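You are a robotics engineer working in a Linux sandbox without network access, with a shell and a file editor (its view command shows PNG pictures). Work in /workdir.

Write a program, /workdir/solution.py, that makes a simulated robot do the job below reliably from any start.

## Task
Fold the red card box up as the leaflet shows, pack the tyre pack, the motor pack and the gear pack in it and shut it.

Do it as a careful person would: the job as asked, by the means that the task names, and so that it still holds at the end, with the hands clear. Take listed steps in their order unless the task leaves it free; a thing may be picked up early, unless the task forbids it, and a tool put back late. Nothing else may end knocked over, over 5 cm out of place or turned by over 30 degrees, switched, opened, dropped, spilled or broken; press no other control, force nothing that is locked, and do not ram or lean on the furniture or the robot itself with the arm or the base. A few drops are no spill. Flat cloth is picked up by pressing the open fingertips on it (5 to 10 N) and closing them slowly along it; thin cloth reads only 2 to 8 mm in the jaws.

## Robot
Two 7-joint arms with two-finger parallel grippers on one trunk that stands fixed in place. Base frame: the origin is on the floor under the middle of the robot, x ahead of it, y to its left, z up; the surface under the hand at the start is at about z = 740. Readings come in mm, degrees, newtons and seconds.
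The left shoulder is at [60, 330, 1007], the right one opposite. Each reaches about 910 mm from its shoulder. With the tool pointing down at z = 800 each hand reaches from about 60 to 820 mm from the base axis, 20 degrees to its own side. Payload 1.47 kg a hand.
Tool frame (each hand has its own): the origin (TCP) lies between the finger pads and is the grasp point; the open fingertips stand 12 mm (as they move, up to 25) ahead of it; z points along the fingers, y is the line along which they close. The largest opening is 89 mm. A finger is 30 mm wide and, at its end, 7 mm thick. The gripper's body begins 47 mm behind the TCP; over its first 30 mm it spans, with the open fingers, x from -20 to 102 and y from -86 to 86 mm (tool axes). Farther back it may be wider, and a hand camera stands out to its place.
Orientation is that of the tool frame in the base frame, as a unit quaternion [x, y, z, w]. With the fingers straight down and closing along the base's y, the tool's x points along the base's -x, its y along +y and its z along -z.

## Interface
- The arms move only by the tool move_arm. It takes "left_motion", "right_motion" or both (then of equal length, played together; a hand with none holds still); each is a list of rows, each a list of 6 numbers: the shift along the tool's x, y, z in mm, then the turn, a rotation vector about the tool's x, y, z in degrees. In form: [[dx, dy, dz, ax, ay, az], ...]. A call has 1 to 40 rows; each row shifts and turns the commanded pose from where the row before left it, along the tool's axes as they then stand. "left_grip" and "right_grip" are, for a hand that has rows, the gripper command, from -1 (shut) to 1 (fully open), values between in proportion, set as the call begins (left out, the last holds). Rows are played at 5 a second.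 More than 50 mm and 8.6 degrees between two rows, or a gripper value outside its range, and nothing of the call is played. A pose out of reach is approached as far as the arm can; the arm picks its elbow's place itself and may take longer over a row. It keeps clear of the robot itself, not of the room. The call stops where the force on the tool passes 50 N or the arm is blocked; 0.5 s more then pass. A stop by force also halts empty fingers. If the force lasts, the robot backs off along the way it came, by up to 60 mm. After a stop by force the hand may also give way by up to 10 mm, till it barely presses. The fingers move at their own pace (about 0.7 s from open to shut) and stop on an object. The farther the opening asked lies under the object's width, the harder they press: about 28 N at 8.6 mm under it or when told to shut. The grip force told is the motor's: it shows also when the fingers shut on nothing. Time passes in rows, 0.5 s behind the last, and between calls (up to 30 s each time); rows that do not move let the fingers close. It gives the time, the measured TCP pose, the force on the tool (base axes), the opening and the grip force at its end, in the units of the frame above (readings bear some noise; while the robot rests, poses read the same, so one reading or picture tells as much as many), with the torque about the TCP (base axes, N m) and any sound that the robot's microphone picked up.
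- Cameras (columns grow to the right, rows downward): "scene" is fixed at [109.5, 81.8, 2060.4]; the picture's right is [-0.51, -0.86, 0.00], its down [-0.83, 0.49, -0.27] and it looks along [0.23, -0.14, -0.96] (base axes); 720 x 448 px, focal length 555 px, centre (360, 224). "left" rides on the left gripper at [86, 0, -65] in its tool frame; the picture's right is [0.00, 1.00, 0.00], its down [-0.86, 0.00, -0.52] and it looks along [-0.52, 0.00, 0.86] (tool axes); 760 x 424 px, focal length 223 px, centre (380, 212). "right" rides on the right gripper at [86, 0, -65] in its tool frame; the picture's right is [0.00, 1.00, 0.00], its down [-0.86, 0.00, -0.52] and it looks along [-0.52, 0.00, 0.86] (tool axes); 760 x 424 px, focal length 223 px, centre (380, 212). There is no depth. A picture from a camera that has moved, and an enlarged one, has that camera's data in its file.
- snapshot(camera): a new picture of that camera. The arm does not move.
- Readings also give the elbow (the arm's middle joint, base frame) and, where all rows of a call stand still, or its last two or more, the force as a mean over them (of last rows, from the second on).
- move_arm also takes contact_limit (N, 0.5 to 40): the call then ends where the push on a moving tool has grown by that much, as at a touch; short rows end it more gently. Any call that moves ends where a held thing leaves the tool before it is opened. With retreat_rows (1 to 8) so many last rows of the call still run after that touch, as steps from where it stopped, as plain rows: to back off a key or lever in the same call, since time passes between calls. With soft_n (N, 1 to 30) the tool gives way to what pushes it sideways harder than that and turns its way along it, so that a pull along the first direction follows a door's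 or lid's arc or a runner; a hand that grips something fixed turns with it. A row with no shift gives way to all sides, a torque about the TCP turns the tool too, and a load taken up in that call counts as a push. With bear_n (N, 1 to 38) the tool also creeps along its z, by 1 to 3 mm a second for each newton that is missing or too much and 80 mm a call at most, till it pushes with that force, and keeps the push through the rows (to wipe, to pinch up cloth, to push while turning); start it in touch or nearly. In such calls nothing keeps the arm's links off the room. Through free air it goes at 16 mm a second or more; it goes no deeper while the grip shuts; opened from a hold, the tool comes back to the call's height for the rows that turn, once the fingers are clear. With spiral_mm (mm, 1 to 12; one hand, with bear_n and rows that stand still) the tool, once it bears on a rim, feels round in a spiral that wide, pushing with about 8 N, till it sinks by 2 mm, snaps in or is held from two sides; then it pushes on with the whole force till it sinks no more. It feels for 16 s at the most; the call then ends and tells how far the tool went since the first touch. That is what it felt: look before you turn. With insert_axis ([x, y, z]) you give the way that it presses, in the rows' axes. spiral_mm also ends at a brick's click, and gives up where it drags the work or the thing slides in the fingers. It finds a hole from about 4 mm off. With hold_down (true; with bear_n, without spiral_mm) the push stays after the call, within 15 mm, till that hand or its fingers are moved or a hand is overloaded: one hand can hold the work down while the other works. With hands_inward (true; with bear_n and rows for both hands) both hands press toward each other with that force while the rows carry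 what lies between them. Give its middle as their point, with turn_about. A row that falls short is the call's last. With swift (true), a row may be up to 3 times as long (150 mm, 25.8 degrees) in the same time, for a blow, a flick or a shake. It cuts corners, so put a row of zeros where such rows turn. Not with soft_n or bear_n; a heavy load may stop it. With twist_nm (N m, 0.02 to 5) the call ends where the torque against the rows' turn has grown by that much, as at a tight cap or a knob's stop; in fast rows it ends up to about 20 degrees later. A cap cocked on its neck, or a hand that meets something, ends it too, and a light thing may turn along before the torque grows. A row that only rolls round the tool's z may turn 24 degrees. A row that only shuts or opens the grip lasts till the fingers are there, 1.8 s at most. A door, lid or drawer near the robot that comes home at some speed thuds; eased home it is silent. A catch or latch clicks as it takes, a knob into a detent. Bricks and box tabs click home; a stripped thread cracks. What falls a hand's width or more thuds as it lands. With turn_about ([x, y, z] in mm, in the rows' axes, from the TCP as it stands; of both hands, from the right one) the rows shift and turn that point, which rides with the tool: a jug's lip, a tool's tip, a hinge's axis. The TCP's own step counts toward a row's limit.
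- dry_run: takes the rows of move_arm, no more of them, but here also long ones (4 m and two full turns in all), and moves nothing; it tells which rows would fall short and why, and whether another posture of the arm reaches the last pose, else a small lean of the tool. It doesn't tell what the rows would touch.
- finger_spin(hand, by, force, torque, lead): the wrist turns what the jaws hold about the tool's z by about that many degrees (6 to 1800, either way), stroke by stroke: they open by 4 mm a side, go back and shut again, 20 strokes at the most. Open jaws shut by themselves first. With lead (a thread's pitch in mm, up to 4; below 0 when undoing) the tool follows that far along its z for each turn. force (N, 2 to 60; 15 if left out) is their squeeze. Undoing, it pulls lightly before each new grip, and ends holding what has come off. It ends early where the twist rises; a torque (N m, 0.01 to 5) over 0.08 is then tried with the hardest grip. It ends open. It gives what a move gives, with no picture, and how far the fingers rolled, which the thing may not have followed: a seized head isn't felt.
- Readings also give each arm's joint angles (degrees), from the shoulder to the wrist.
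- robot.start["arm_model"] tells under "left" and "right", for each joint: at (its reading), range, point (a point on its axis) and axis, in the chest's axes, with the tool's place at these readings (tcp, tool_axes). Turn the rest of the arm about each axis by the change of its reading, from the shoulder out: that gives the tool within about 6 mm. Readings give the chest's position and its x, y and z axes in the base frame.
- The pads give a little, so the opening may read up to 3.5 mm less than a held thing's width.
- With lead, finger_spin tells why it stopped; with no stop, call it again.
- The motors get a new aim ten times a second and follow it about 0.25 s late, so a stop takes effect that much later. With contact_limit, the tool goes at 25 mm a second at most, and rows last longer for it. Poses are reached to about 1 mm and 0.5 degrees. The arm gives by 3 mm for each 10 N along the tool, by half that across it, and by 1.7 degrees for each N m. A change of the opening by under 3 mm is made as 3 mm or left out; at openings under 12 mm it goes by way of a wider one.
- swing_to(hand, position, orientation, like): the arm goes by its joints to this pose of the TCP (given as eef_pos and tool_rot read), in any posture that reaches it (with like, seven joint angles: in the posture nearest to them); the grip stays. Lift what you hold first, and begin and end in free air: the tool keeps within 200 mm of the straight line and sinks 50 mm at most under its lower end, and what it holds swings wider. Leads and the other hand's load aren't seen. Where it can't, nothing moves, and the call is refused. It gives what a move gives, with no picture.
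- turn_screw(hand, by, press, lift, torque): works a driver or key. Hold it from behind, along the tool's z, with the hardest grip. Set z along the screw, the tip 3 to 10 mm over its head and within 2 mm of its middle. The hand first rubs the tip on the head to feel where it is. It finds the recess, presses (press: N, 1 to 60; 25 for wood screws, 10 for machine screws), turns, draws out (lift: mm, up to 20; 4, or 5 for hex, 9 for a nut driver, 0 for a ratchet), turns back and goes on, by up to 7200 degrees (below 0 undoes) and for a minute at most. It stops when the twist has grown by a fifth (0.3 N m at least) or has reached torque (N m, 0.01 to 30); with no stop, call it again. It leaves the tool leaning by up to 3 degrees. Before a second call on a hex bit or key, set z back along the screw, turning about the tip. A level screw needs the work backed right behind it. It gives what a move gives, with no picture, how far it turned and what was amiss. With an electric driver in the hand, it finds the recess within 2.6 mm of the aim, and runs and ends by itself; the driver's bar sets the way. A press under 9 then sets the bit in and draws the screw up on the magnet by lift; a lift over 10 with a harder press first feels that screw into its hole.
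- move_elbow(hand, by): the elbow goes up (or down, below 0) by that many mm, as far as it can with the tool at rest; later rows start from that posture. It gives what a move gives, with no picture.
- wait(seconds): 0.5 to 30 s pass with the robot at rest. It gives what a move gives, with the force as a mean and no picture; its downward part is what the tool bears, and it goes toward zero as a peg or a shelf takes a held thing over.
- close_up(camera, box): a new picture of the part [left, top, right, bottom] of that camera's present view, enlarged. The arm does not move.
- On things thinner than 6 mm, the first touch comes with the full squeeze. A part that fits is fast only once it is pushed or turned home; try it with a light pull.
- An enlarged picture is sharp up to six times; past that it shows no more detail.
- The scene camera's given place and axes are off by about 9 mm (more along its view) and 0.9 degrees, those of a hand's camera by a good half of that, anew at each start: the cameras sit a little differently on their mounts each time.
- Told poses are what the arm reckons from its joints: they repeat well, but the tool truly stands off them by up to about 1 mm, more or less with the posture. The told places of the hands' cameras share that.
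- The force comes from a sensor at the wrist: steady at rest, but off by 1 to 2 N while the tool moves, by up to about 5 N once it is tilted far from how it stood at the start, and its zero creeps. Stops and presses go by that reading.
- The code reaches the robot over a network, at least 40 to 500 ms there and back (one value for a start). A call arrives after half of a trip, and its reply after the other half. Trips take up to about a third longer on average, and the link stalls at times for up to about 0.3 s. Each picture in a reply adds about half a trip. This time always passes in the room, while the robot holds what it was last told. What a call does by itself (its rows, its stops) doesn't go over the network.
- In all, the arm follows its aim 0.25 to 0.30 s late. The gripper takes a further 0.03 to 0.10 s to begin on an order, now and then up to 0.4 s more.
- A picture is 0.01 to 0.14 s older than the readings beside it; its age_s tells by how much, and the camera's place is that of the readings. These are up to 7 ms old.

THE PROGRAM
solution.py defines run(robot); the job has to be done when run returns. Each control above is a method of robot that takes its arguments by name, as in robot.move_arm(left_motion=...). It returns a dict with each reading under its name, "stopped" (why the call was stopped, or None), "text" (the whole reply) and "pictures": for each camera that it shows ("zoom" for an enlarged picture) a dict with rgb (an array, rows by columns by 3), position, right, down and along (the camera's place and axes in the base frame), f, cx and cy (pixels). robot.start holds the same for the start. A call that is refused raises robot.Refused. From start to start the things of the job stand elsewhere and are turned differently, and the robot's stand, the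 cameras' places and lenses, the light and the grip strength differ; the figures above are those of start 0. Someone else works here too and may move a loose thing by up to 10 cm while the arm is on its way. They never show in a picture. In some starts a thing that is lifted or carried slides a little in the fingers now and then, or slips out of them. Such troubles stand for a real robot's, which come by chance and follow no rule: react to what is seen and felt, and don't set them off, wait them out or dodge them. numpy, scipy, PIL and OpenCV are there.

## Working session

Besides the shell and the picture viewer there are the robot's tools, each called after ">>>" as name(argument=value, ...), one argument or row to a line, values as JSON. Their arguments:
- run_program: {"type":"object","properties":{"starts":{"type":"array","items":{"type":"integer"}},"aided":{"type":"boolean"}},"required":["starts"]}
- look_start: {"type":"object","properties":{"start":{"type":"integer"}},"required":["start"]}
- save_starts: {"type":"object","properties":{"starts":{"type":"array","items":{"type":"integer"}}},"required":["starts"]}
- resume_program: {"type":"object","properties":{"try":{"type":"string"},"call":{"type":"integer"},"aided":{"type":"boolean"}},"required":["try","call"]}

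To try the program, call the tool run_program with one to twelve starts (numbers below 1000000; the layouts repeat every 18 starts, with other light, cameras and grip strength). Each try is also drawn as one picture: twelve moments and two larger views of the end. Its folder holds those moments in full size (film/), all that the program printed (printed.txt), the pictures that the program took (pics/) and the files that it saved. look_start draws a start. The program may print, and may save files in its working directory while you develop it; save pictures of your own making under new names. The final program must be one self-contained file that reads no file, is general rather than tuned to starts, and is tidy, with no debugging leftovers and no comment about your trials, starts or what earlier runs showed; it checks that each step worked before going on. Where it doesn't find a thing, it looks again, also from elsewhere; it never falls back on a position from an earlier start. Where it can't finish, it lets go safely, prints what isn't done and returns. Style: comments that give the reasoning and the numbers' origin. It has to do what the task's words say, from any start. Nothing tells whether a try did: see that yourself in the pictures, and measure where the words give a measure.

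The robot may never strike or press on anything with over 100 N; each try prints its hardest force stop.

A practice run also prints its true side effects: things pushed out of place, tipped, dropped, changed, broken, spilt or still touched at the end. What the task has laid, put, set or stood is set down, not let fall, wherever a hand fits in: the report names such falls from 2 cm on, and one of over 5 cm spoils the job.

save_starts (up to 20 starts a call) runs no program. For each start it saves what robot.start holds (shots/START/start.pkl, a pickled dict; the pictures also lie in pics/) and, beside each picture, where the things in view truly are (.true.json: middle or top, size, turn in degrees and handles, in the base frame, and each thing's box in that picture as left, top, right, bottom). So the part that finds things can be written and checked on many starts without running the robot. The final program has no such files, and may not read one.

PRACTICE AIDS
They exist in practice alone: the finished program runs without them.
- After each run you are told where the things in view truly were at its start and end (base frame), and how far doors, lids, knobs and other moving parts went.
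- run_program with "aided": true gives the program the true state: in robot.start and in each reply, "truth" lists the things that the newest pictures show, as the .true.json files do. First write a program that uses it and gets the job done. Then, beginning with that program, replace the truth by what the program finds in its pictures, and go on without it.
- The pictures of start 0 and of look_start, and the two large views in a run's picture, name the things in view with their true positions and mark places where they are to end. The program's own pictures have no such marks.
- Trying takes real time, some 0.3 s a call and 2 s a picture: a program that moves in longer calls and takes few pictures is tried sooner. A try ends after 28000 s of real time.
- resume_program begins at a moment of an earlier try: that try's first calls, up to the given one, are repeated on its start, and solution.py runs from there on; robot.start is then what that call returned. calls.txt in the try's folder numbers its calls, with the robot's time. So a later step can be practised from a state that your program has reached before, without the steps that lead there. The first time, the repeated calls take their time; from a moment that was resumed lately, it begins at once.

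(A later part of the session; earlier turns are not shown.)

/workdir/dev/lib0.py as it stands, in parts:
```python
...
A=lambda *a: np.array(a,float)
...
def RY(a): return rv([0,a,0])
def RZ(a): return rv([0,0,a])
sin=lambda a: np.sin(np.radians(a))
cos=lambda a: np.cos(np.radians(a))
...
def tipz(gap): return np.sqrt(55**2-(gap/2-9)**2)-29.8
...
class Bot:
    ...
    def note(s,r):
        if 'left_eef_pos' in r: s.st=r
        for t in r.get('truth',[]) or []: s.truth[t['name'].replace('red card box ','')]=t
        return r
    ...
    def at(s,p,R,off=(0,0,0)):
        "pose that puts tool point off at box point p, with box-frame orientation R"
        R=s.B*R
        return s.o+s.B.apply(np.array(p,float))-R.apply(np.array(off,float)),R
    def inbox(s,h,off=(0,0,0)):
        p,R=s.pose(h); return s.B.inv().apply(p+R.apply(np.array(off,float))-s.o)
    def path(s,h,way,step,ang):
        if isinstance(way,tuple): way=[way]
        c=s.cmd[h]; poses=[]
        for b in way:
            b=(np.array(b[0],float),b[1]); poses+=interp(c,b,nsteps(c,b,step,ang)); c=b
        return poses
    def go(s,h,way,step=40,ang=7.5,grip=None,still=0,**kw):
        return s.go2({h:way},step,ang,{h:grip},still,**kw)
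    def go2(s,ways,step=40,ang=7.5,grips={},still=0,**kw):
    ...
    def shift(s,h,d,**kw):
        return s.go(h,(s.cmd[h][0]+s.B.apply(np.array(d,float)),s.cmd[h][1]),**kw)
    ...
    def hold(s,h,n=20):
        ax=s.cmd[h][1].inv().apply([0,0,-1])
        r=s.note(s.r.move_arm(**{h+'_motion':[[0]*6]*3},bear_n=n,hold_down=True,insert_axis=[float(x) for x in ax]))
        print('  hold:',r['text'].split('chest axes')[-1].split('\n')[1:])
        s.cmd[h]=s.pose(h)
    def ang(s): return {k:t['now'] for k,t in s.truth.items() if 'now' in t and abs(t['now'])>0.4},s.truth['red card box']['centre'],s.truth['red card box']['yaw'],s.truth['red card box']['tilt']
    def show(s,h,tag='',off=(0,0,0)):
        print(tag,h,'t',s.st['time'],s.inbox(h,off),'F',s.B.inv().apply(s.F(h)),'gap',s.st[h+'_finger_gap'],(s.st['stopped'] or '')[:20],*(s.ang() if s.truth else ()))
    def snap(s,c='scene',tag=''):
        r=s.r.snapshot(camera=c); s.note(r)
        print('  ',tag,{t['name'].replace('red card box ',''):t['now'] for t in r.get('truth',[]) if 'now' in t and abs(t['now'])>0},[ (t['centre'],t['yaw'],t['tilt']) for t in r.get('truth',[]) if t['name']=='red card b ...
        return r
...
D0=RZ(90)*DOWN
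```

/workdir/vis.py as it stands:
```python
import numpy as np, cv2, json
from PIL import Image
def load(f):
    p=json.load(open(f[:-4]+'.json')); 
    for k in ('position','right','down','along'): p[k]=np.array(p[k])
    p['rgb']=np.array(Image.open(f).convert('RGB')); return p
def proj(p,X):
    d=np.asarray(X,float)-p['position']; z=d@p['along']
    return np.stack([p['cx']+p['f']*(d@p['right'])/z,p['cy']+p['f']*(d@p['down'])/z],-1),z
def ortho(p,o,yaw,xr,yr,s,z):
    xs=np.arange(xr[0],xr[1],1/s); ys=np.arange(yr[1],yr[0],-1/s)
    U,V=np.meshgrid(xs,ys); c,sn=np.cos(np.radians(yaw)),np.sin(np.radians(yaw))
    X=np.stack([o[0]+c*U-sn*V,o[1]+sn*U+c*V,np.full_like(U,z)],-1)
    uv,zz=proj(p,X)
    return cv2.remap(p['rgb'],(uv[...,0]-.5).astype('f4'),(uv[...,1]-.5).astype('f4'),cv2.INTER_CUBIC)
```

```bash
cd /workdir/runs/007_start5; cat printed.txt | cut -c1-200 | head -16
```

```text
  hold: []
hold left t 4.9 [-50.27   0.37   3.28] F [-3.8 -7.8 27.2] gap 0.0  {} [422.0, 102.0, 741.0] -90.0 0
table right t 8.9 [132.95  -0.4    0.4 ] F [ 0.   0.1 -0.6] gap 70.0 stopped in row 4 (ri {} [422.0, 102.0, 741.0] -90.0 0
x122 right t 11.6 [125.93   0.05   0.03] F [ 5.  -0.5  0.9] gap 71.2  {} [423.0, 102.0, 741.0] -90.0 0
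a3 right t 13.4 [126.03   0.22   1.03] F [ 4.7  0.2 -0.7] gap 70.8  {'right side': 1.5} [423.0, 102.0, 741.0] -90.0 0
a6 right t 15.1 [126.03   0.32   3.03] F [ 4.9  1.  -1.3] gap 70.8  {'right side': 3.9} [423.0, 102.0, 741.0] -90.0 0
a10 right t 16.9 [125.73   0.32   6.03] F [ 4.5  1.  -2.2] gap 70.8  {'right side': 8.1} [423.0, 102.0, 741.0] -90.0 0
a15 right t 18.7 [124.83   0.02   8.73] F [ 5.6  1.1 -2.4] gap 70.8  {'right side': 11.0} [423.0, 102.0, 741.0] -91.0 0
a20 right t 20.5 [120.81   0.4   14.33] F [ 0.3  0.4 -0.4] gap 70.0  {} [423.0, 102.0, 741.0] -91.0 0
a30 right t 22.6 [117.01   0.2   21.43] F [ 0.5  0.3 -0.4] gap 70.0  {} [423.0, 102.0, 741.0] -91.0 0
a40 right t 24.9 [113.31  -0.43  27.03] F [ 0.2  0.4 -0.6] gap 70.0  {} [423.0, 102.0, 741.0] -91.0 0
a50 right t 27.1 [107.91   0.27  32.53] F [ 0.3  0.1 -0.4] gap 70.0  {} [423.0, 102.0, 741.0] -91.0 0
hold left t 27.1 [-49.87   1.52   3.38] F [-3.9 -4.8 25.6] gap 0.0  {} [423.0, 102.0, 741.0] -91.0 0
rel right t 29.9 [138.31  -0.    31.53] F [-0.3  0.1 -0.2] gap 70.0  {} [423.0, 102.0, 741.0] -91.0 0
table right t 35.7 [133.42   0.15   0.23] F [0.2 0.1 0. ] gap 70.0 stopped in row 4 (ri {} [423.0, 102.0, 741.0] -91.0 0
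x120 right t 38.5 [125.93   0.07   0.07] F [ 7.92 -1.06  1.1 ] gap 71.6  {} [424.0, 102.0, 741.0] -90.0 0
```

```bash
cd /workdir/runs/007_start5; cat printed.txt | cut -c1-200 | sed -n 17,26p
```

```text
a3 right t 40.2 [125.88   0.17   0.9 ] F [ 7.61 -0.57 -0.8 ] gap 71.2  {'right side': 1.5} [424.0, 102.0, 741.0] -90.0 0
a6 right t 42.0 [125.78   0.37   2.9 ] F [ 7.11 -0.38 -1.  ] gap 71.2  {'right side': 4.3} [424.0, 102.0, 741.0] -90.0 0
  !! off right 6.0557622207277975 [30.9, 23.3, 11.5, 124.7, -3.7, 30.2, -134.4]
a10 right t 43.8 [125.48   0.36   5.  ] F [ 7.11 -0.38 -1.6 ] gap 71.2  {'right side': 7.3} [424.0, 102.0, 741.0] -90.0 0
  !! off right 6.124327621144705 [30.9, 23.0, 11.6, 124.5, -3.7, 30.7, -134.3]
a15 right t 45.7 [124.68   0.45   8.3 ] F [ 7.89  0.44 -1.9 ] gap 71.2  {'right side': 11.9} [424.0, 102.0, 741.0] -90.0 0
a20 right t 47.5 [123.58   0.53  12.  ] F [ 7.79  0.44 -2.  ] gap 71.2  {'right side': 17.4} [424.0, 102.0, 741.0] -90.0 0
a30 right t 49.6 [120.12   0.47  19.37] F [ 8.1  -0.16 -0.6 ] gap 71.2  {'right side': 28.6} [424.0, 102.0, 741.0] -90.0 0
a40 right t 51.8 [115.32   0.39  26.47] F [ 7.81 -0.46  1.  ] gap 71.6  {'right side': 39.1} [424.0, 102.0, 741.0] -90.0 0
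a50 right t 53.9 [106.21   0.58  32.23] F [ 0.   0.  -0.2] gap 70.0  {'right side': 17.1} [424.0, 102.0, 741.0] -90.0 0
```

```bash
cd /workdir/dev; python3 - <<'E'
s=open('lib0.py').read()
s=s.replace("if e>6:","if e>12:")
s=s.replace("abs(t['now'])>0.4","abs(t['now'])>1.5")
open('lib0.py','w').write(s)
E
cat > e2.py <<'E'
def run(robot):
    b=Bot(robot)
    T0=(0,0,tipz(0))
    RL=RY(-30)*D0
    b.go2({'left':[b.at([-50,0,120],RL,T0),b.at([-50,0,9],RL,T0)],'right':b.at([135,0,100],D0,T0)},grips={'left':0},still=2)
    b.hold('left',25); b.show('left','hold',T0)
    G,RR,E=70,RY(4)*D0,(0,-35,tipz(70))
    pre=7
    b.go('right',[b.at([133,0,60],RR,E),b.at([133,0,5],RR,E)],grip=G,still=2)
    b.shift('right',[0,0,-15],step=2,contact_limit=2); b.show('right','table',E)
    z0=b.inbox('right',E)[2]
    L=41
    b.go('right',b.at([127.5-pre,0,z0],RR,E),step=4,still=1); b.show('right','pre',E)
    b.go('right',[b.at([86.5+(L-pre)*cos(a),0,z0+(L-pre*.5)*sin(a)],RR,E) for a in range(6,50,6)],step=8); b.show('right','arc',E)
    b.shift('right',[20,0,5],step=10,still=3); b.show('right','rel',E)
    RR=RY(35)*D0
    b.go('right',[b.at([138,0,5],RR,E),b.at([116,0,5],RR,E)],step=8,still=1); b.show('right','under',E)
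    P=lambda a,r=29: b.at([86.5+r*cos(a)+3*sin(a),0,3+r*sin(a)-3*cos(a)],RR,E)
    b.go('right',[P(a) for a in range(20,61,10)],step=8); b.show('right','60',E)
    RR=RY(45)*D0
    b.go('right',b.at([125,0,32],RR,E),step=8,still=2); b.show('right','rel',E)
    b.go('right',b.at([125,0,32],RR,E),grip=0,still=5)
    P=lambda a,r=29: b.at([86.5+r*cos(a)+3*sin(a),0,3+r*sin(a)-3*cos(a)],RR,(0,4,tipz(0)))
    for a,w in ((80,0),(80,10),(100,0),(100,10),(100,30),(120,0),(120,10),(140,0),(140,10),(160,0),(160,10)):
        b.go('right',[P(x) for x in range(40,a+1,10)],step=10); 
        if w: b.note(robot.wait(seconds=w))
        b.show('right','push %d %d'%(a,w),T0)
        b.go('right',[P(x) for x in range(a,39,-20)],step=20); print('     ->',b.ang()[0])
    b.note(robot.wait(seconds=30)); print(b.ang())
E
cat lib0.py e2.py > ../solution.py
```

```text
(no output)
```

>>> run_program(
  starts=[5],
  aided=true,
)

```text
start 5: the program ran to its end; ended at 196 s after 40 calls; force stops 0; side effects: post box is still touched; post box right side is still touched; picture: runs/008_start5/film.png
truly, at the start (base frame, mm): red card box middle [422.0, 102.0, 741.0], turned -90.0 degrees; tyre pack middle [435.0, -186.0, 751.0], turned -72.0 degrees; red card box inside top [424.0, 102.0, 743.0], turned -90.0 degrees; motor pack middle [506.0, 319.0, 752.0], turned 82.0 degrees; gear pack middle [587.0, 300.0, 750.0], turned -127.0 degrees; red card box right side middle [421.0, -5.0, 741.0], turned to 0.0 degrees (shut 90.0, open 0.0); red card box right back ear middle [503.0, -5.0, 741.0], turned to 0.0 degrees (shut 90.0, open 0.0); red card box right front ear middle [337.0, -4.0, 741.0], turned to -0.0 degrees (shut 90.0, open 0.0); red card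 box right lid wing middle [583.0, 4.0, 741.0], turned to 0.0 degrees (shut 90.0, open 0.0); red card box back wall middle [504.0, 102.0, 741.0], turned to -0.0 degrees (shut 90.0, open 0.0); red card box front wall middle [340.0, 103.0, 741.0], turned to -0.0 degrees (shut 90.0, open 0.0); red card box lid middle [581.0, 101.0, 741.0], turned to -0.0 degrees (shut 90.0, open 0.0); scrap tray middle [520.0, 450.0, 751.0], turned -93.0 degrees; red card box wall top middle [316.0, 103.0, 741.0], turned to -0.0 degrees (shut 90.0, open 0.0); red thumb nut middle [540.0, 587.0, 791.0], turned -90.0 degrees; red card box inner wall middle [292.0, 103.0, 741.0], turned to -0.0 degrees (shut 90.0, open 0.0)
truly, at the end (base frame, mm): red card box middle [425.0, 101.0, 741.0], turned -90.0 degrees; tyre pack middle [435.0, -186.0, 751.0], turned -72.0 degrees; red card box inside top [427.0, 101.0, 743.0], turned -90.0 degrees; motor pack middle [506.0, 319.0, 752.0], turned 82.0 degrees; gear pack middle [587.0, 300.0, 750.0], turned -127.0 degrees; red card box right side middle [425.0, -5.0, 747.0], turned to 14.8 degrees (shut 90.0, open 0.0); red card box left side middle [426.0, 209.0, 742.0], turned to 0.3 degrees (shut 90.0, open 0.0); red card box right back ear middle [506.0, -5.0, 747.0], turned to 0.0 degrees (shut 90.0, open 0.0); red card box right front ear middle [341.0, -4.0, 747.0], turned to -0.0 degrees (shut 90.0, open 0.0); red card box left back ear middle [508.0, 208.0, 742.0], turned to 0.1 degrees (shut 90.0, open 0.0); red card box left front ear middle [342.0, 209.0, 742.0], turned to 0.0 degrees (shut 90.0, open 0.0); red card box back wall middle [508.0, 101.0, 741.0], turned to 0.1 degrees (shut 90.0, open 0.0); red card box front wall middle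 [343.0, 102.0, 742.0], turned to 0.0 degrees (shut 90.0, open 0.0); red card box wall top middle [319.0, 102.0, 742.0], turned to -0.0 degrees (shut 90.0, open 0.0); red card box inner wall middle [296.0, 102.0, 742.0], turned to -0.0 degrees (shut 90.0, open 0.0); red card box left lid wing middle [588.0, 197.0, 742.0], turned to 0.0 degrees (shut 90.0, open 0.0)
truly, parts that move: red card box right side turns from 90 (shut) to 0 (open) degrees: 0 at the start, 0 to 54.6 on the way, 14.8 at the end; red card box right back ear turns from 90 (shut) to 0 (open) degrees: 0 at the start, 0 to 0.1 on the way, 0 at the end; red card box right front ear turns from 90 (shut) to 0 (open) degrees: -0 at the start, -0 to -0 on the way, -0 at the end; red card box right lid wing turns from 90 (shut) to 0 (open) degrees: 0 at the start, 0 to 0 on the way, -0 at the end; red card box back wall turns from 90 (shut) to 0 (open) degrees: -0 at the start, -0 to 0.1 on the way, 0.1 at the end; red card box front wall turns from 90 (shut) to 0 (open) degrees: -0 at the start, -0 to -0 on the way, 0 at the end; red card box lid turns from 90 (shut) to 0 (open) degrees: -0 at the start, -0 to -0 on the way, -0 at the end; red card box wall top turns from 90 (shut) to 0 (open) degrees: -0 at the start, -0 to -0 on the way, -0 at the end
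ap 70.0 stopped in row 4 (ri {} [422.0, 102.0, 741.0] -90.0 0
pre right t 11.0 [125.82   0.15  -0.13] F [ 7.7 -0.2  1.3] gap 71.6  {} [423.0, 102.0, 741.0] -90.0 0
arc right t 13.5 [114.66   0.21  27.54] F [ 7.7 -0.4  1.5] gap 71.6  {'right side': 41.5} [423.0, 102.0, 741.0] -90.0 0
rel right t 15.7 [129.31  -0.    32.83] F [0.2 0.2 0. ] gap 70.0  {'right side': 16.2} [423.0, 102.0, 741.0] -90.0 0
under right t 18.5 [117.28  -0.07   4.7 ] F [ 2.2 -0.1 -0.3] gap 70.4  {'right side': 20.4} [423.0, 102.0, 741.0] -90.0 0
60 right t 20.4 [104.12  -0.82  25.46] F [ 2.1  0.5 -4.1] gap 70.4  {'right side': 54.6} [423.0, 102.0, 741.0] -90.0 0
rel right t 22.6 [125.27  -0.14  31.72] F [ 0.3 -0.  -0.4] gap 70.0  {'right side': 24.6} [423.0, 102.0, 741.0] -90.0 0
push 80 0 right t 28.3 [97.6  -0.09 27.21] F [-0.3  0.2  0.2] gap 0.0  {'right side': 18.4} [423.0, 102.0, 741.0] -90.0 0
     -> {'right side': 17.1}
push 80 10 right t 42.8 [97.3   0.21 27.11] F [ 0.2  0.4 -0.5] gap 0.0  {'right side': 18.5} [424.0, 102.0, 741.0] -90.0 0
     -> {'right side': 16.7}
push 100 0 right t 46.8 [87.6   0.51 28.71] F [ 0.2  0.1 -0.5] gap 0.0  {'right side': 18.4} [424.0, 102.0, 741.0] -90.0 0
     -> {'right side': 16.8}
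push 100 10 right t 61.9 [87.5  -0.09 28.81] F [ 0.2 -0.  -0.5] gap 0.0  {'right side': 18.5} [424.0, 102.0, 741.0] -90.0 0
     -> {'right side': 16.3}
push 100 30 right t 96.9 [87.   -0.19 28.71] F [-0.1  0.2 -0.4] gap 0.0  {'right side': 18.5} [425.0, 102.0, 741.0] -90.0 0
     -> {'right side': 16.2}
push 120 0 right t 101.5 [77.6   0.09 25.91] F [-0.1  0.1 -0.2] gap 0.0  {'right side': 18.4} [425.0, 102.0, 741.0] -90.0 0
     -> {'right side': 15.8}
push 120 10 right t 117.1 [77.8   0.31 25.71] F [-0.4  0.  -0.2] gap 0.0  {'right side': 18.5} [425.0, 102.0, 741.0] -90.0 0
     -> {'right side': 15.5}
push 140 0 right t 123.3 [69.7   0.71 19.51] F [-0.2  0.3  0. ] gap 0.0  {'right side': 18.5} [425.0, 102.0, 741.0] -90.0 0
     -> {'right side': 15.4}
push 140 10 right t 139.5 [69.36  0.81 19.75] F [ 0.   0.5 -0.5] gap 0.0  {'right side': 18.5} [425.0, 102.0, 741.0] -90.0 0
     -> {'right side': 14.8}
push 160 0 right t 145.2 [63.06  0.71 11.15] F [-0.1  0.4  0. ] gap 0.0  {'right side': 18.5} [425.0, 102.0, 741.0] -90.0 0
     -> {'right side': 15.4}
push 160 10 right t 162.4 [63.56  1.01 11.45] F [-0.2  0.2 -0.5] gap 0.0  {'right side': 18.5} [425.0, 101.0, 741.0] -90.0 0
     -> {'right side': 14.8}
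({'right side': 14.8}, [425.0, 101.0, 741.0], -90.0, 0)
```

```bash
cd /workdir/runs/008_start5; cat printed.txt | cut -c1-200 | head -12
```

```text
  hold: []
hold left t 4.9 [-50.27   0.37   3.28] F [-3.8 -7.8 27.2] gap 0.0  {} [422.0, 102.0, 741.0] -90.0 0
table right t 8.9 [132.95  -0.4    0.4 ] F [ 0.   0.1 -0.6] gap 70.0 stopped in row 4 (ri {} [422.0, 102.0, 741.0] -90.0 0
pre right t 11.0 [125.82   0.15  -0.13] F [ 7.7 -0.2  1.3] gap 71.6  {} [423.0, 102.0, 741.0] -90.0 0
arc right t 13.5 [114.66   0.21  27.54] F [ 7.7 -0.4  1.5] gap 71.6  {'right side': 41.5} [423.0, 102.0, 741.0] -90.0 0
rel right t 15.7 [129.31  -0.    32.83] F [0.2 0.2 0. ] gap 70.0  {'right side': 16.2} [423.0, 102.0, 741.0] -90.0 0
under right t 18.5 [117.28  -0.07   4.7 ] F [ 2.2 -0.1 -0.3] gap 70.4  {'right side': 20.4} [423.0, 102.0, 741.0] -90.0 0
60 right t 20.4 [104.12  -0.82  25.46] F [ 2.1  0.5 -4.1] gap 70.4  {'right side': 54.6} [423.0, 102.0, 741.0] -90.0 0
rel right t 22.6 [125.27  -0.14  31.72] F [ 0.3 -0.  -0.4] gap 70.0  {'right side': 24.6} [423.0, 102.0, 741.0] -90.0 0
push 80 0 right t 28.3 [97.6  -0.09 27.21] F [-0.3  0.2  0.2] gap 0.0  {'right side': 18.4} [423.0, 102.0, 741.0] -90.0 0
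     -> {'right side': 17.1}
push 80 10 right t 42.8 [97.3   0.21 27.11] F [ 0.2  0.4 -0.5] gap 0.0  {'right side': 18.5} [424.0, 102.0, 741.0] -90.0 0
```

```bash
cd /workdir/dev; cat > e2.py <<'E'
def run(robot):
    b=Bot(robot)
    b.o=A(423,102,740); b.B=RZ(-90)
    T0=(0,0,tipz(0))
    RR=RY(45)*D0; E=(0,-35,tipz(70))
    b.go('right',b.at([140,0,25],RR,E),step=8,still=2)
    b.go('right',b.at([140,0,25],RR,E),grip=0,still=5)
    E=(0,4,tipz(0))
    P=lambda a,r=27: b.at([86.5+r*cos(a)+3*sin(a),0,3+r*sin(a)-3*cos(a)],RR,E)
    b.go('right',[b.at([140,0,8],RR,E),b.at([120,0,8],RR,E),P(30)],step=10); b.show('right','under',T0)
    for a,w in ((70,0),(70,20),(90,0),(110,0),(110,20),(130,0),(150,0),(150,10),(165,0)):
        b.go('right',[P(x) for x in range(30,a+1,10)]+[P(a)],step=10,still=2); 
        if w: b.note(robot.wait(seconds=w))
        b.show('right','push %d %d'%(a,w),T0)
        b.go('right',[P(x) for x in range(a,29,-20)]+[P(30)],step=20); print('     ->',b.ang()[0])
    b.note(robot.wait(seconds=30)); print(b.ang())
    b.snap(); b.snap('right')
E
cat lib0.py e2.py > ../solution.py; cat ../runs/008_start5/calls.txt | head -14
```

```text
1 3.4 s move_arm
2 4.9 s move_arm
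3 7.1 s move_arm
4 8.9 s move_arm
5 11.0 s move_arm
6 13.5 s move_arm
7 15.7 s move_arm
8 18.5 s move_arm
9 20.4 s move_arm
10 22.6 s move_arm
11 25.5 s move_arm
12 28.3 s move_arm
13 29.9 s move_arm
14 31.9 s move_arm
```

>>> resume_program(
  try="008_start5",
  call=10,
  aided=true,
)

```text
start 5: the program ran to its end; ended at 167 s after 27 calls; force stops 0; side effects: post box is still touched; picture: runs/009_start5/film.png
truly, at the start (base frame, mm): red card box middle [422.0, 102.0, 741.0], turned -90.0 degrees; tyre pack middle [435.0, -186.0, 751.0], turned -72.0 degrees; red card box inside top [424.0, 102.0, 743.0], turned -90.0 degrees; motor pack middle [506.0, 319.0, 752.0], turned 82.0 degrees; gear pack middle [587.0, 300.0, 750.0], turned -127.0 degrees; red card box right side middle [421.0, -5.0, 741.0], turned to 0.0 degrees (shut 90.0, open 0.0); red card box right back ear middle [503.0, -5.0, 741.0], turned to 0.0 degrees (shut 90.0, open 0.0); red card box right front ear middle [337.0, -4.0, 741.0], turned to -0.0 degrees (shut 90.0, open 0.0); red card box right lid wing middle [583.0, 4.0, 741.0], turned to 0.0 degrees (shut 90.0, open 0.0); red card box back wall middle [504.0, 102.0, 741.0], turned to -0.0 degrees (shut 90.0, open 0.0); red card box front wall middle [340.0, 103.0, 741.0], turned to -0.0 degrees (shut 90.0, open 0.0); red card box lid middle [581.0, 101.0, 741.0], turned to -0.0 degrees (shut 90.0, open 0.0); scrap tray middle [520.0, 450.0, 751.0], turned -93.0 degrees; red card box wall top middle [316.0, 103.0, 741.0], turned to -0.0 degrees (shut 90.0, open 0.0); red thumb nut middle [540.0, 587.0, 791.0], turned -90.0 degrees; red card box inner wall middle [292.0, 103.0, 741.0], turned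 to -0.0 degrees (shut 90.0, open 0.0)
truly, at the end (base frame, mm): red card box middle [426.0, 103.0, 741.0], turned -90.0 degrees; tyre pack middle [435.0, -186.0, 751.0], turned -72.0 degrees; red card box inside top [428.0, 103.0, 743.0], turned -90.0 degrees; motor pack middle [506.0, 319.0, 752.0], turned 82.0 degrees; gear pack middle [587.0, 300.0, 750.0], turned -127.0 degrees; red card box right side middle [426.0, 14.0, 762.0], turned to 83.6 degrees (shut 90.0, open 0.0); red card box left side middle [426.0, 210.0, 742.0], turned to 0.3 degrees (shut 90.0, open 0.0); red card box right front ear middle [342.0, 11.0, 761.0], turned to -7.2 degrees (shut 90.0, open 0.0); red card box right back ear middle [507.0, 11.0, 761.0], turned to -7.2 degrees (shut 90.0, open 0.0); red card box left back ear middle [508.0, 210.0, 742.0], turned to 0.1 degrees (shut 90.0, open 0.0); red card box left front ear middle [342.0, 210.0, 742.0], turned to 0.0 degrees (shut 90.0, open 0.0); red card box back wall middle [508.0, 103.0, 742.0], turned to 0.2 degrees (shut 90.0, open 0.0); red card box front wall middle [344.0, 103.0, 742.0], turned to 0.0 degrees (shut 90.0, open 0.0); red card box wall top middle [320.0, 103.0, 742.0], turned to -0.0 degrees (shut 90.0, open 0.0); red card box inner wall middle [296.0, 103.0, 742.0], turned to -0.0 degrees (shut 90.0, open 0.0); red card box left lid wing middle [588.0, 200.0, 742.0], turned to 0.0 degrees (shut 90.0, open 0.0)
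truly, parts that move: red card box right side turns from 90 (shut) to 0 (open) degrees: 0 at the start, 0 to 143.3 on the way, 83.6 at the end; red card box right back ear turns from 90 (shut) to 0 (open) degrees: 0 at the start, -18.6 to 0.1 on the way, -7.2 at the end; red card box right front ear turns from 90 (shut) to 0 (open) degrees: -0 at the start, -18.6 to -0 on the way, -7.2 at the end; red card box right lid wing turns from 90 (shut) to 0 (open) degrees: 0 at the start, 0 to 0 on the way, -0 at the end; red card box back wall turns from 90 (shut) to 0 (open) degrees: -0 at the start, -0 to 0.2 on the way, 0.2 at the end; red card box front wall turns from 90 (shut) to 0 (open) degrees: -0 at the start, -0 to -0 on the way, 0 at the end; red card box lid turns from 90 (shut) to 0 (open) degrees: -0 at the start, -0 to -0 on the way, -0 at the end; red card box wall top turns from 90 (shut) to 0 (open) degrees: -0 at the start, -0 to -0 on the way, -0 at the end
under right t 30.5 [119.62   0.65  13.19] F [13.3 -3.3  8.9] gap 0.0  {'right side': 38.3} [424.0, 103.0, 741.0] -90.0 0
push 70 0 right t 33.1 [103.19   1.04  26.12] F [ 5.8 -1.1  5.2] gap 0.0  {'right side': 67.6} [424.0, 103.0, 741.0] -90.0 0
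     -> {'right side': 40.4}
push 70 20 right t 58.5 [103.39   1.32  26.02] F [4.3 0.6 3.8] gap 0.0  {'right side': 66.7} [425.0, 103.0, 741.0] -90.0 0
     -> {'right side': 40.3}
push 90 0 right t 63.2 [94.02  1.15 28.49] F [4.1 0.2 3.1] gap 0.0  {'right side': 81.5} [425.0, 103.0, 741.0] -90.0 0
     -> {'right side': 41.5}
push 110 0 right t 68.6 [85.05  0.75 26.96] F [3.  1.1 1.9] gap 0.0  {'right side': 98.1} [425.0, 103.0, 741.0] -90.0 0
     -> {'right side': 50.8}
push 110 20 right t 95.0 [83.75  0.44 26.36] F [3.  0.3 0.6] gap 0.0  {'right side': 100.7} [425.0, 103.0, 741.0] -90.0 0
     -> {'right side': 58.9}
push 130 0 right t 100.9 [74.52 -0.26 23.49] F [ 2.3 -0.5  2.9] gap 0.0  {'right side': 119.9} [425.0, 103.0, 741.0] -90.0 0
     -> {'right side': 65.1}
push 150 0 right t 107.4 [68.79 -0.58 18.42] F [ 4.9 -1.6  7.6] gap 0.0  {'right side': 136.7, 'right back ear': -4.4, 'right front ear': -4.4} [425.0, 103.0, 741.0] -90.0 0
     -> {'right side': 74.1}
push 150 10 right t 125.1 [69.22  0.02 17.79] F [ 5.5 -0.9  6.1] gap 0.0  {'right side': 137.1, 'right back ear': -5.7, 'right front ear': -5.8} [426.0, 103.0, 741.0] -90.0 0
     -> {'right side': 81.6}
push 165 0 right t 132.0 [67.34 -0.18 15.97] F [10.6 -3.9 16.5] gap 0.0  {'right side': 143.3, 'right back ear': -18.6, 'right front ear': -18.6} [426.0, 103.0, 741.0] -90.0 0
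     -> {'right side': 83.7, 'right back ear': -7.2, 'right front ear': -7.2}
({'right side': 83.6, 'right back ear': -7.2, 'right front ear': -7.2}, [426.0, 103.0, 741.0], -90.0, 0)
    {'right side': 83.6, 'left side': 0.3, 'right front ear': -7.2, 'right back ear': -7.2, 'left back ear': 0.1, 'back wall': 0.2} [([426.0, 103.0, 741.0], -90.0, 0)]
    {'right side': 83.6, 'left side': 0.3, 'right front ear': -7.2, 'right back ear': -7.2, 'left back ear': 0.1, 'back wall': 0.2} [([426.0, 103.0, 741.0], -90.0, 0)]
```

```bash
cd /workdir; python3 - <<'E'
import sys; sys.path.insert(0,'/workdir')
from vis import *
import pickle
s=.42
tiles=[]
for k in range(18):
    d=pickle.load(open(f'shots/{k}/start.pkl','rb'))
    print(k,d['left_eef_pos'],d['right_eef_pos'],d['left_tool_rot'][:2],d['right_tool_rot'][:2],np.round(d['left_joint angles']),np.round(d['right_joint angles']),d['chest position'][2])
    ims=[]
    for c in ('right','left'):
        p=load(f'shots/{k}/pics/000_{c}.png')
        ims.append(ortho(p,(0,0),-90,(-600,600),(100,950),s,740))
    im=ims[0].copy(); w=im.shape[1]
    cut=int((600-(d['left_eef_pos'][1]+d['right_eef_pos'][1])/2)*s)
    im[:,:cut]=ims[1][:,:cut]
    for x in range(200,950,100): cv2.line(im,(0,int((950-x)*s)),(w,int((950-x)*s)),(0,255,255),1); cv2.putText(im,str(x),(0,int((950-x)*s)),0,.35,(0,255,255))
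    for y in range(-400,600,200): cv2.line(im,(int((600-y)*s),0),(int((600-y)*s),1000),(0,255,255) if y else (0,0,255),1)
    cv2.putText(im,str(k),(w-40,30),0,.8,(255,0,255),2)
    tiles.append(im)
W=np.vstack([np.hstack(tiles[i:i+4]+[tiles[0]*0]*(4-len(tiles[i:i+4]))) for i in range(0,18,4)])
Image.fromarray(W).save('pics/a.png'); print(W.shape)
E
```

```text
0 [488.3, 217.5, 979.6] [429.1, -173.2, 1000.5] [-0.002, 1.0] [-0.001, 1.0] [  97.  -24.  -73.  120.  -24.   69. -146.] [  82.  -25.  -51.  126.  -20.   72. -140.] 1006.9
1 [408.2, 218.7, 1026.0] [538.0, -250.7, 984.0] [-0.001, 1.0] [0.0, 1.0] [  38.  -23.  -17.  129.   -7.   74. -156.] [ -70.   24.   90.  110.  -25.   71. -152.] 1007.1
2 [435.1, 310.1, 1039.6] [447.3, -119.5, 1001.4] [0.0, 1.0] [0.001, 1.0] [  69.  -37.  -50.  124.  -28.   83. -151.] [  36.   -7.   -7.  119.   -1.   68. -151.] 1006.9
3 [423.0, 187.7, 1071.5] [446.6, -121.2, 993.3] [0.0, 1.0] [0.0, 1.0] [  39.  -18.  -14.  117.   -4.   80. -154.] [  36.   -7.   -8.  120.   -1.   67. -151.] 1006.9
4 [416.4, 487.1, 1020.2] [463.9, 9.0, 1037.8] [-0.001, 1.0] [0.001, 1.0] [-76. -25.  44. 125.  18.  74. 140.] [  30.   10.   11.   94.   -2.   77. -138.] 1006.9
5 [456.4, 399.4, 1072.0] [458.2, -62.4, 1004.0] [0.0, 1.0] [-0.001, 1.0] [-68. -24.  47. 114.  18.  83. 154.] [  28.    1.    5.  110.   -0.   69. -146.] 1006.9
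6 [464.7, 343.0, 990.6] [432.9, -163.1, 1046.8] [-0.001, 1.0] [0.002, 1.0] [  72.  -33.  -62.  125.  -30.   74. -156.] [  85.  -24.  -51.  118.  -19.   79. -139.] 1007.0
7 [473.3, 408.7, 981.6] [493.4, -111.7, 976.6] [-0.001, 1.0] [0.0, 1.0] [-23. -10.  12. 125.   2.  65. 167.] [  11.    3.   16.  112.   -1.   65. -152.] 1007.2
8 [484.2, 225.0, 1008.1] [554.3, -223.6, 993.1] [-0.001, 1.0] [0.0, 1.0] [  94.  -26.  -68.  117.  -25.   74. -145.] [ -59.   37.   90.  103.  -38.   80. -141.] 1007.1
9 [431.7, 167.5, 1018.2] [436.8, -286.1, 1022.1] [0.0, 1.0] [-0.001, 1.0] [  39.  -14.  -14.  123.   -4.   71. -153.] [  66.  -32.  -48.  126.  -24.   77. -152.] 1007.0
10 [459.4, 339.5, 1010.4] [456.8, -72.9, 1010.3] [0.0, 1.0] [-0.001, 1.0] [-59. -24.  49. 124.  19.  73. 162.] [  28.   -1.    5.  111.    0.   70. -147.] 1006.9
11 [383.5, 259.2, 1055.6] [389.6, -33.7, 1052.3] [0.0, 1.0] [0.0, 1.0] [  51.  -34.  -29.  129.  -16.   82. -152.] [  38.   -7.    4.  111.    0.   76. -138.] 1007.0
12 [462.9, 298.7, 1014.9] [451.4, -103.9, 1025.1] [0.0, 1.0] [0.0, 1.0] [  74.  -31.  -58.  123.  -26.   76. -153.] [  27.   -5.    3.  113.    0.   72. -150.] 1007.1
13 [413.0, 210.3, 1031.6] [369.7, -128.6, 1076.1] [-0.001, 1.0] [-0.001, 1.0] [  38.  -22.  -16.  127.   -6.   74. -156.] [  61.  -23.  -22.  120.   -9.   82. -138.] 1007.0
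14 [493.9, 356.9, 1000.6] [376.7, -107.0, 1066.2] [0.0, 1.0] [0.0, 1.0] [  73.  -24.  -67.  119.  -23.   72. -164.] [  48.  -18.  -11.  119.   -3.   79. -142.] 1006.9
15 [498.3, 418.9, 993.4] [389.8, -34.3, 1050.8] [0.0, 1.0] [-0.001, 1.0] [-92. -21.  72. 118.  22.  71. 151.] [  38.   -7.    4.  111.    0.   76. -139.] 1006.9
16 [477.1, 240.5, 976.5] [444.1, -129.8, 1041.5] [0.0, 1.0] [0.0, 1.0] [  90.  -28.  -68.  123.  -27.   70. -146.] [  55.  -10.  -26.  114.   -4.   75. -149.] 1007.0
17 [445.2, 126.7, 978.1] [492.0, -200.5, 994.2] [-0.001, 1.0] [-0.001, 1.0] [  40.   -7.  -12.  122.   -2.   64. -151.] [  30.   -5.  -13.  118.   -1.   67. -162.] 1007.1
(1785, 2016, 3)
```

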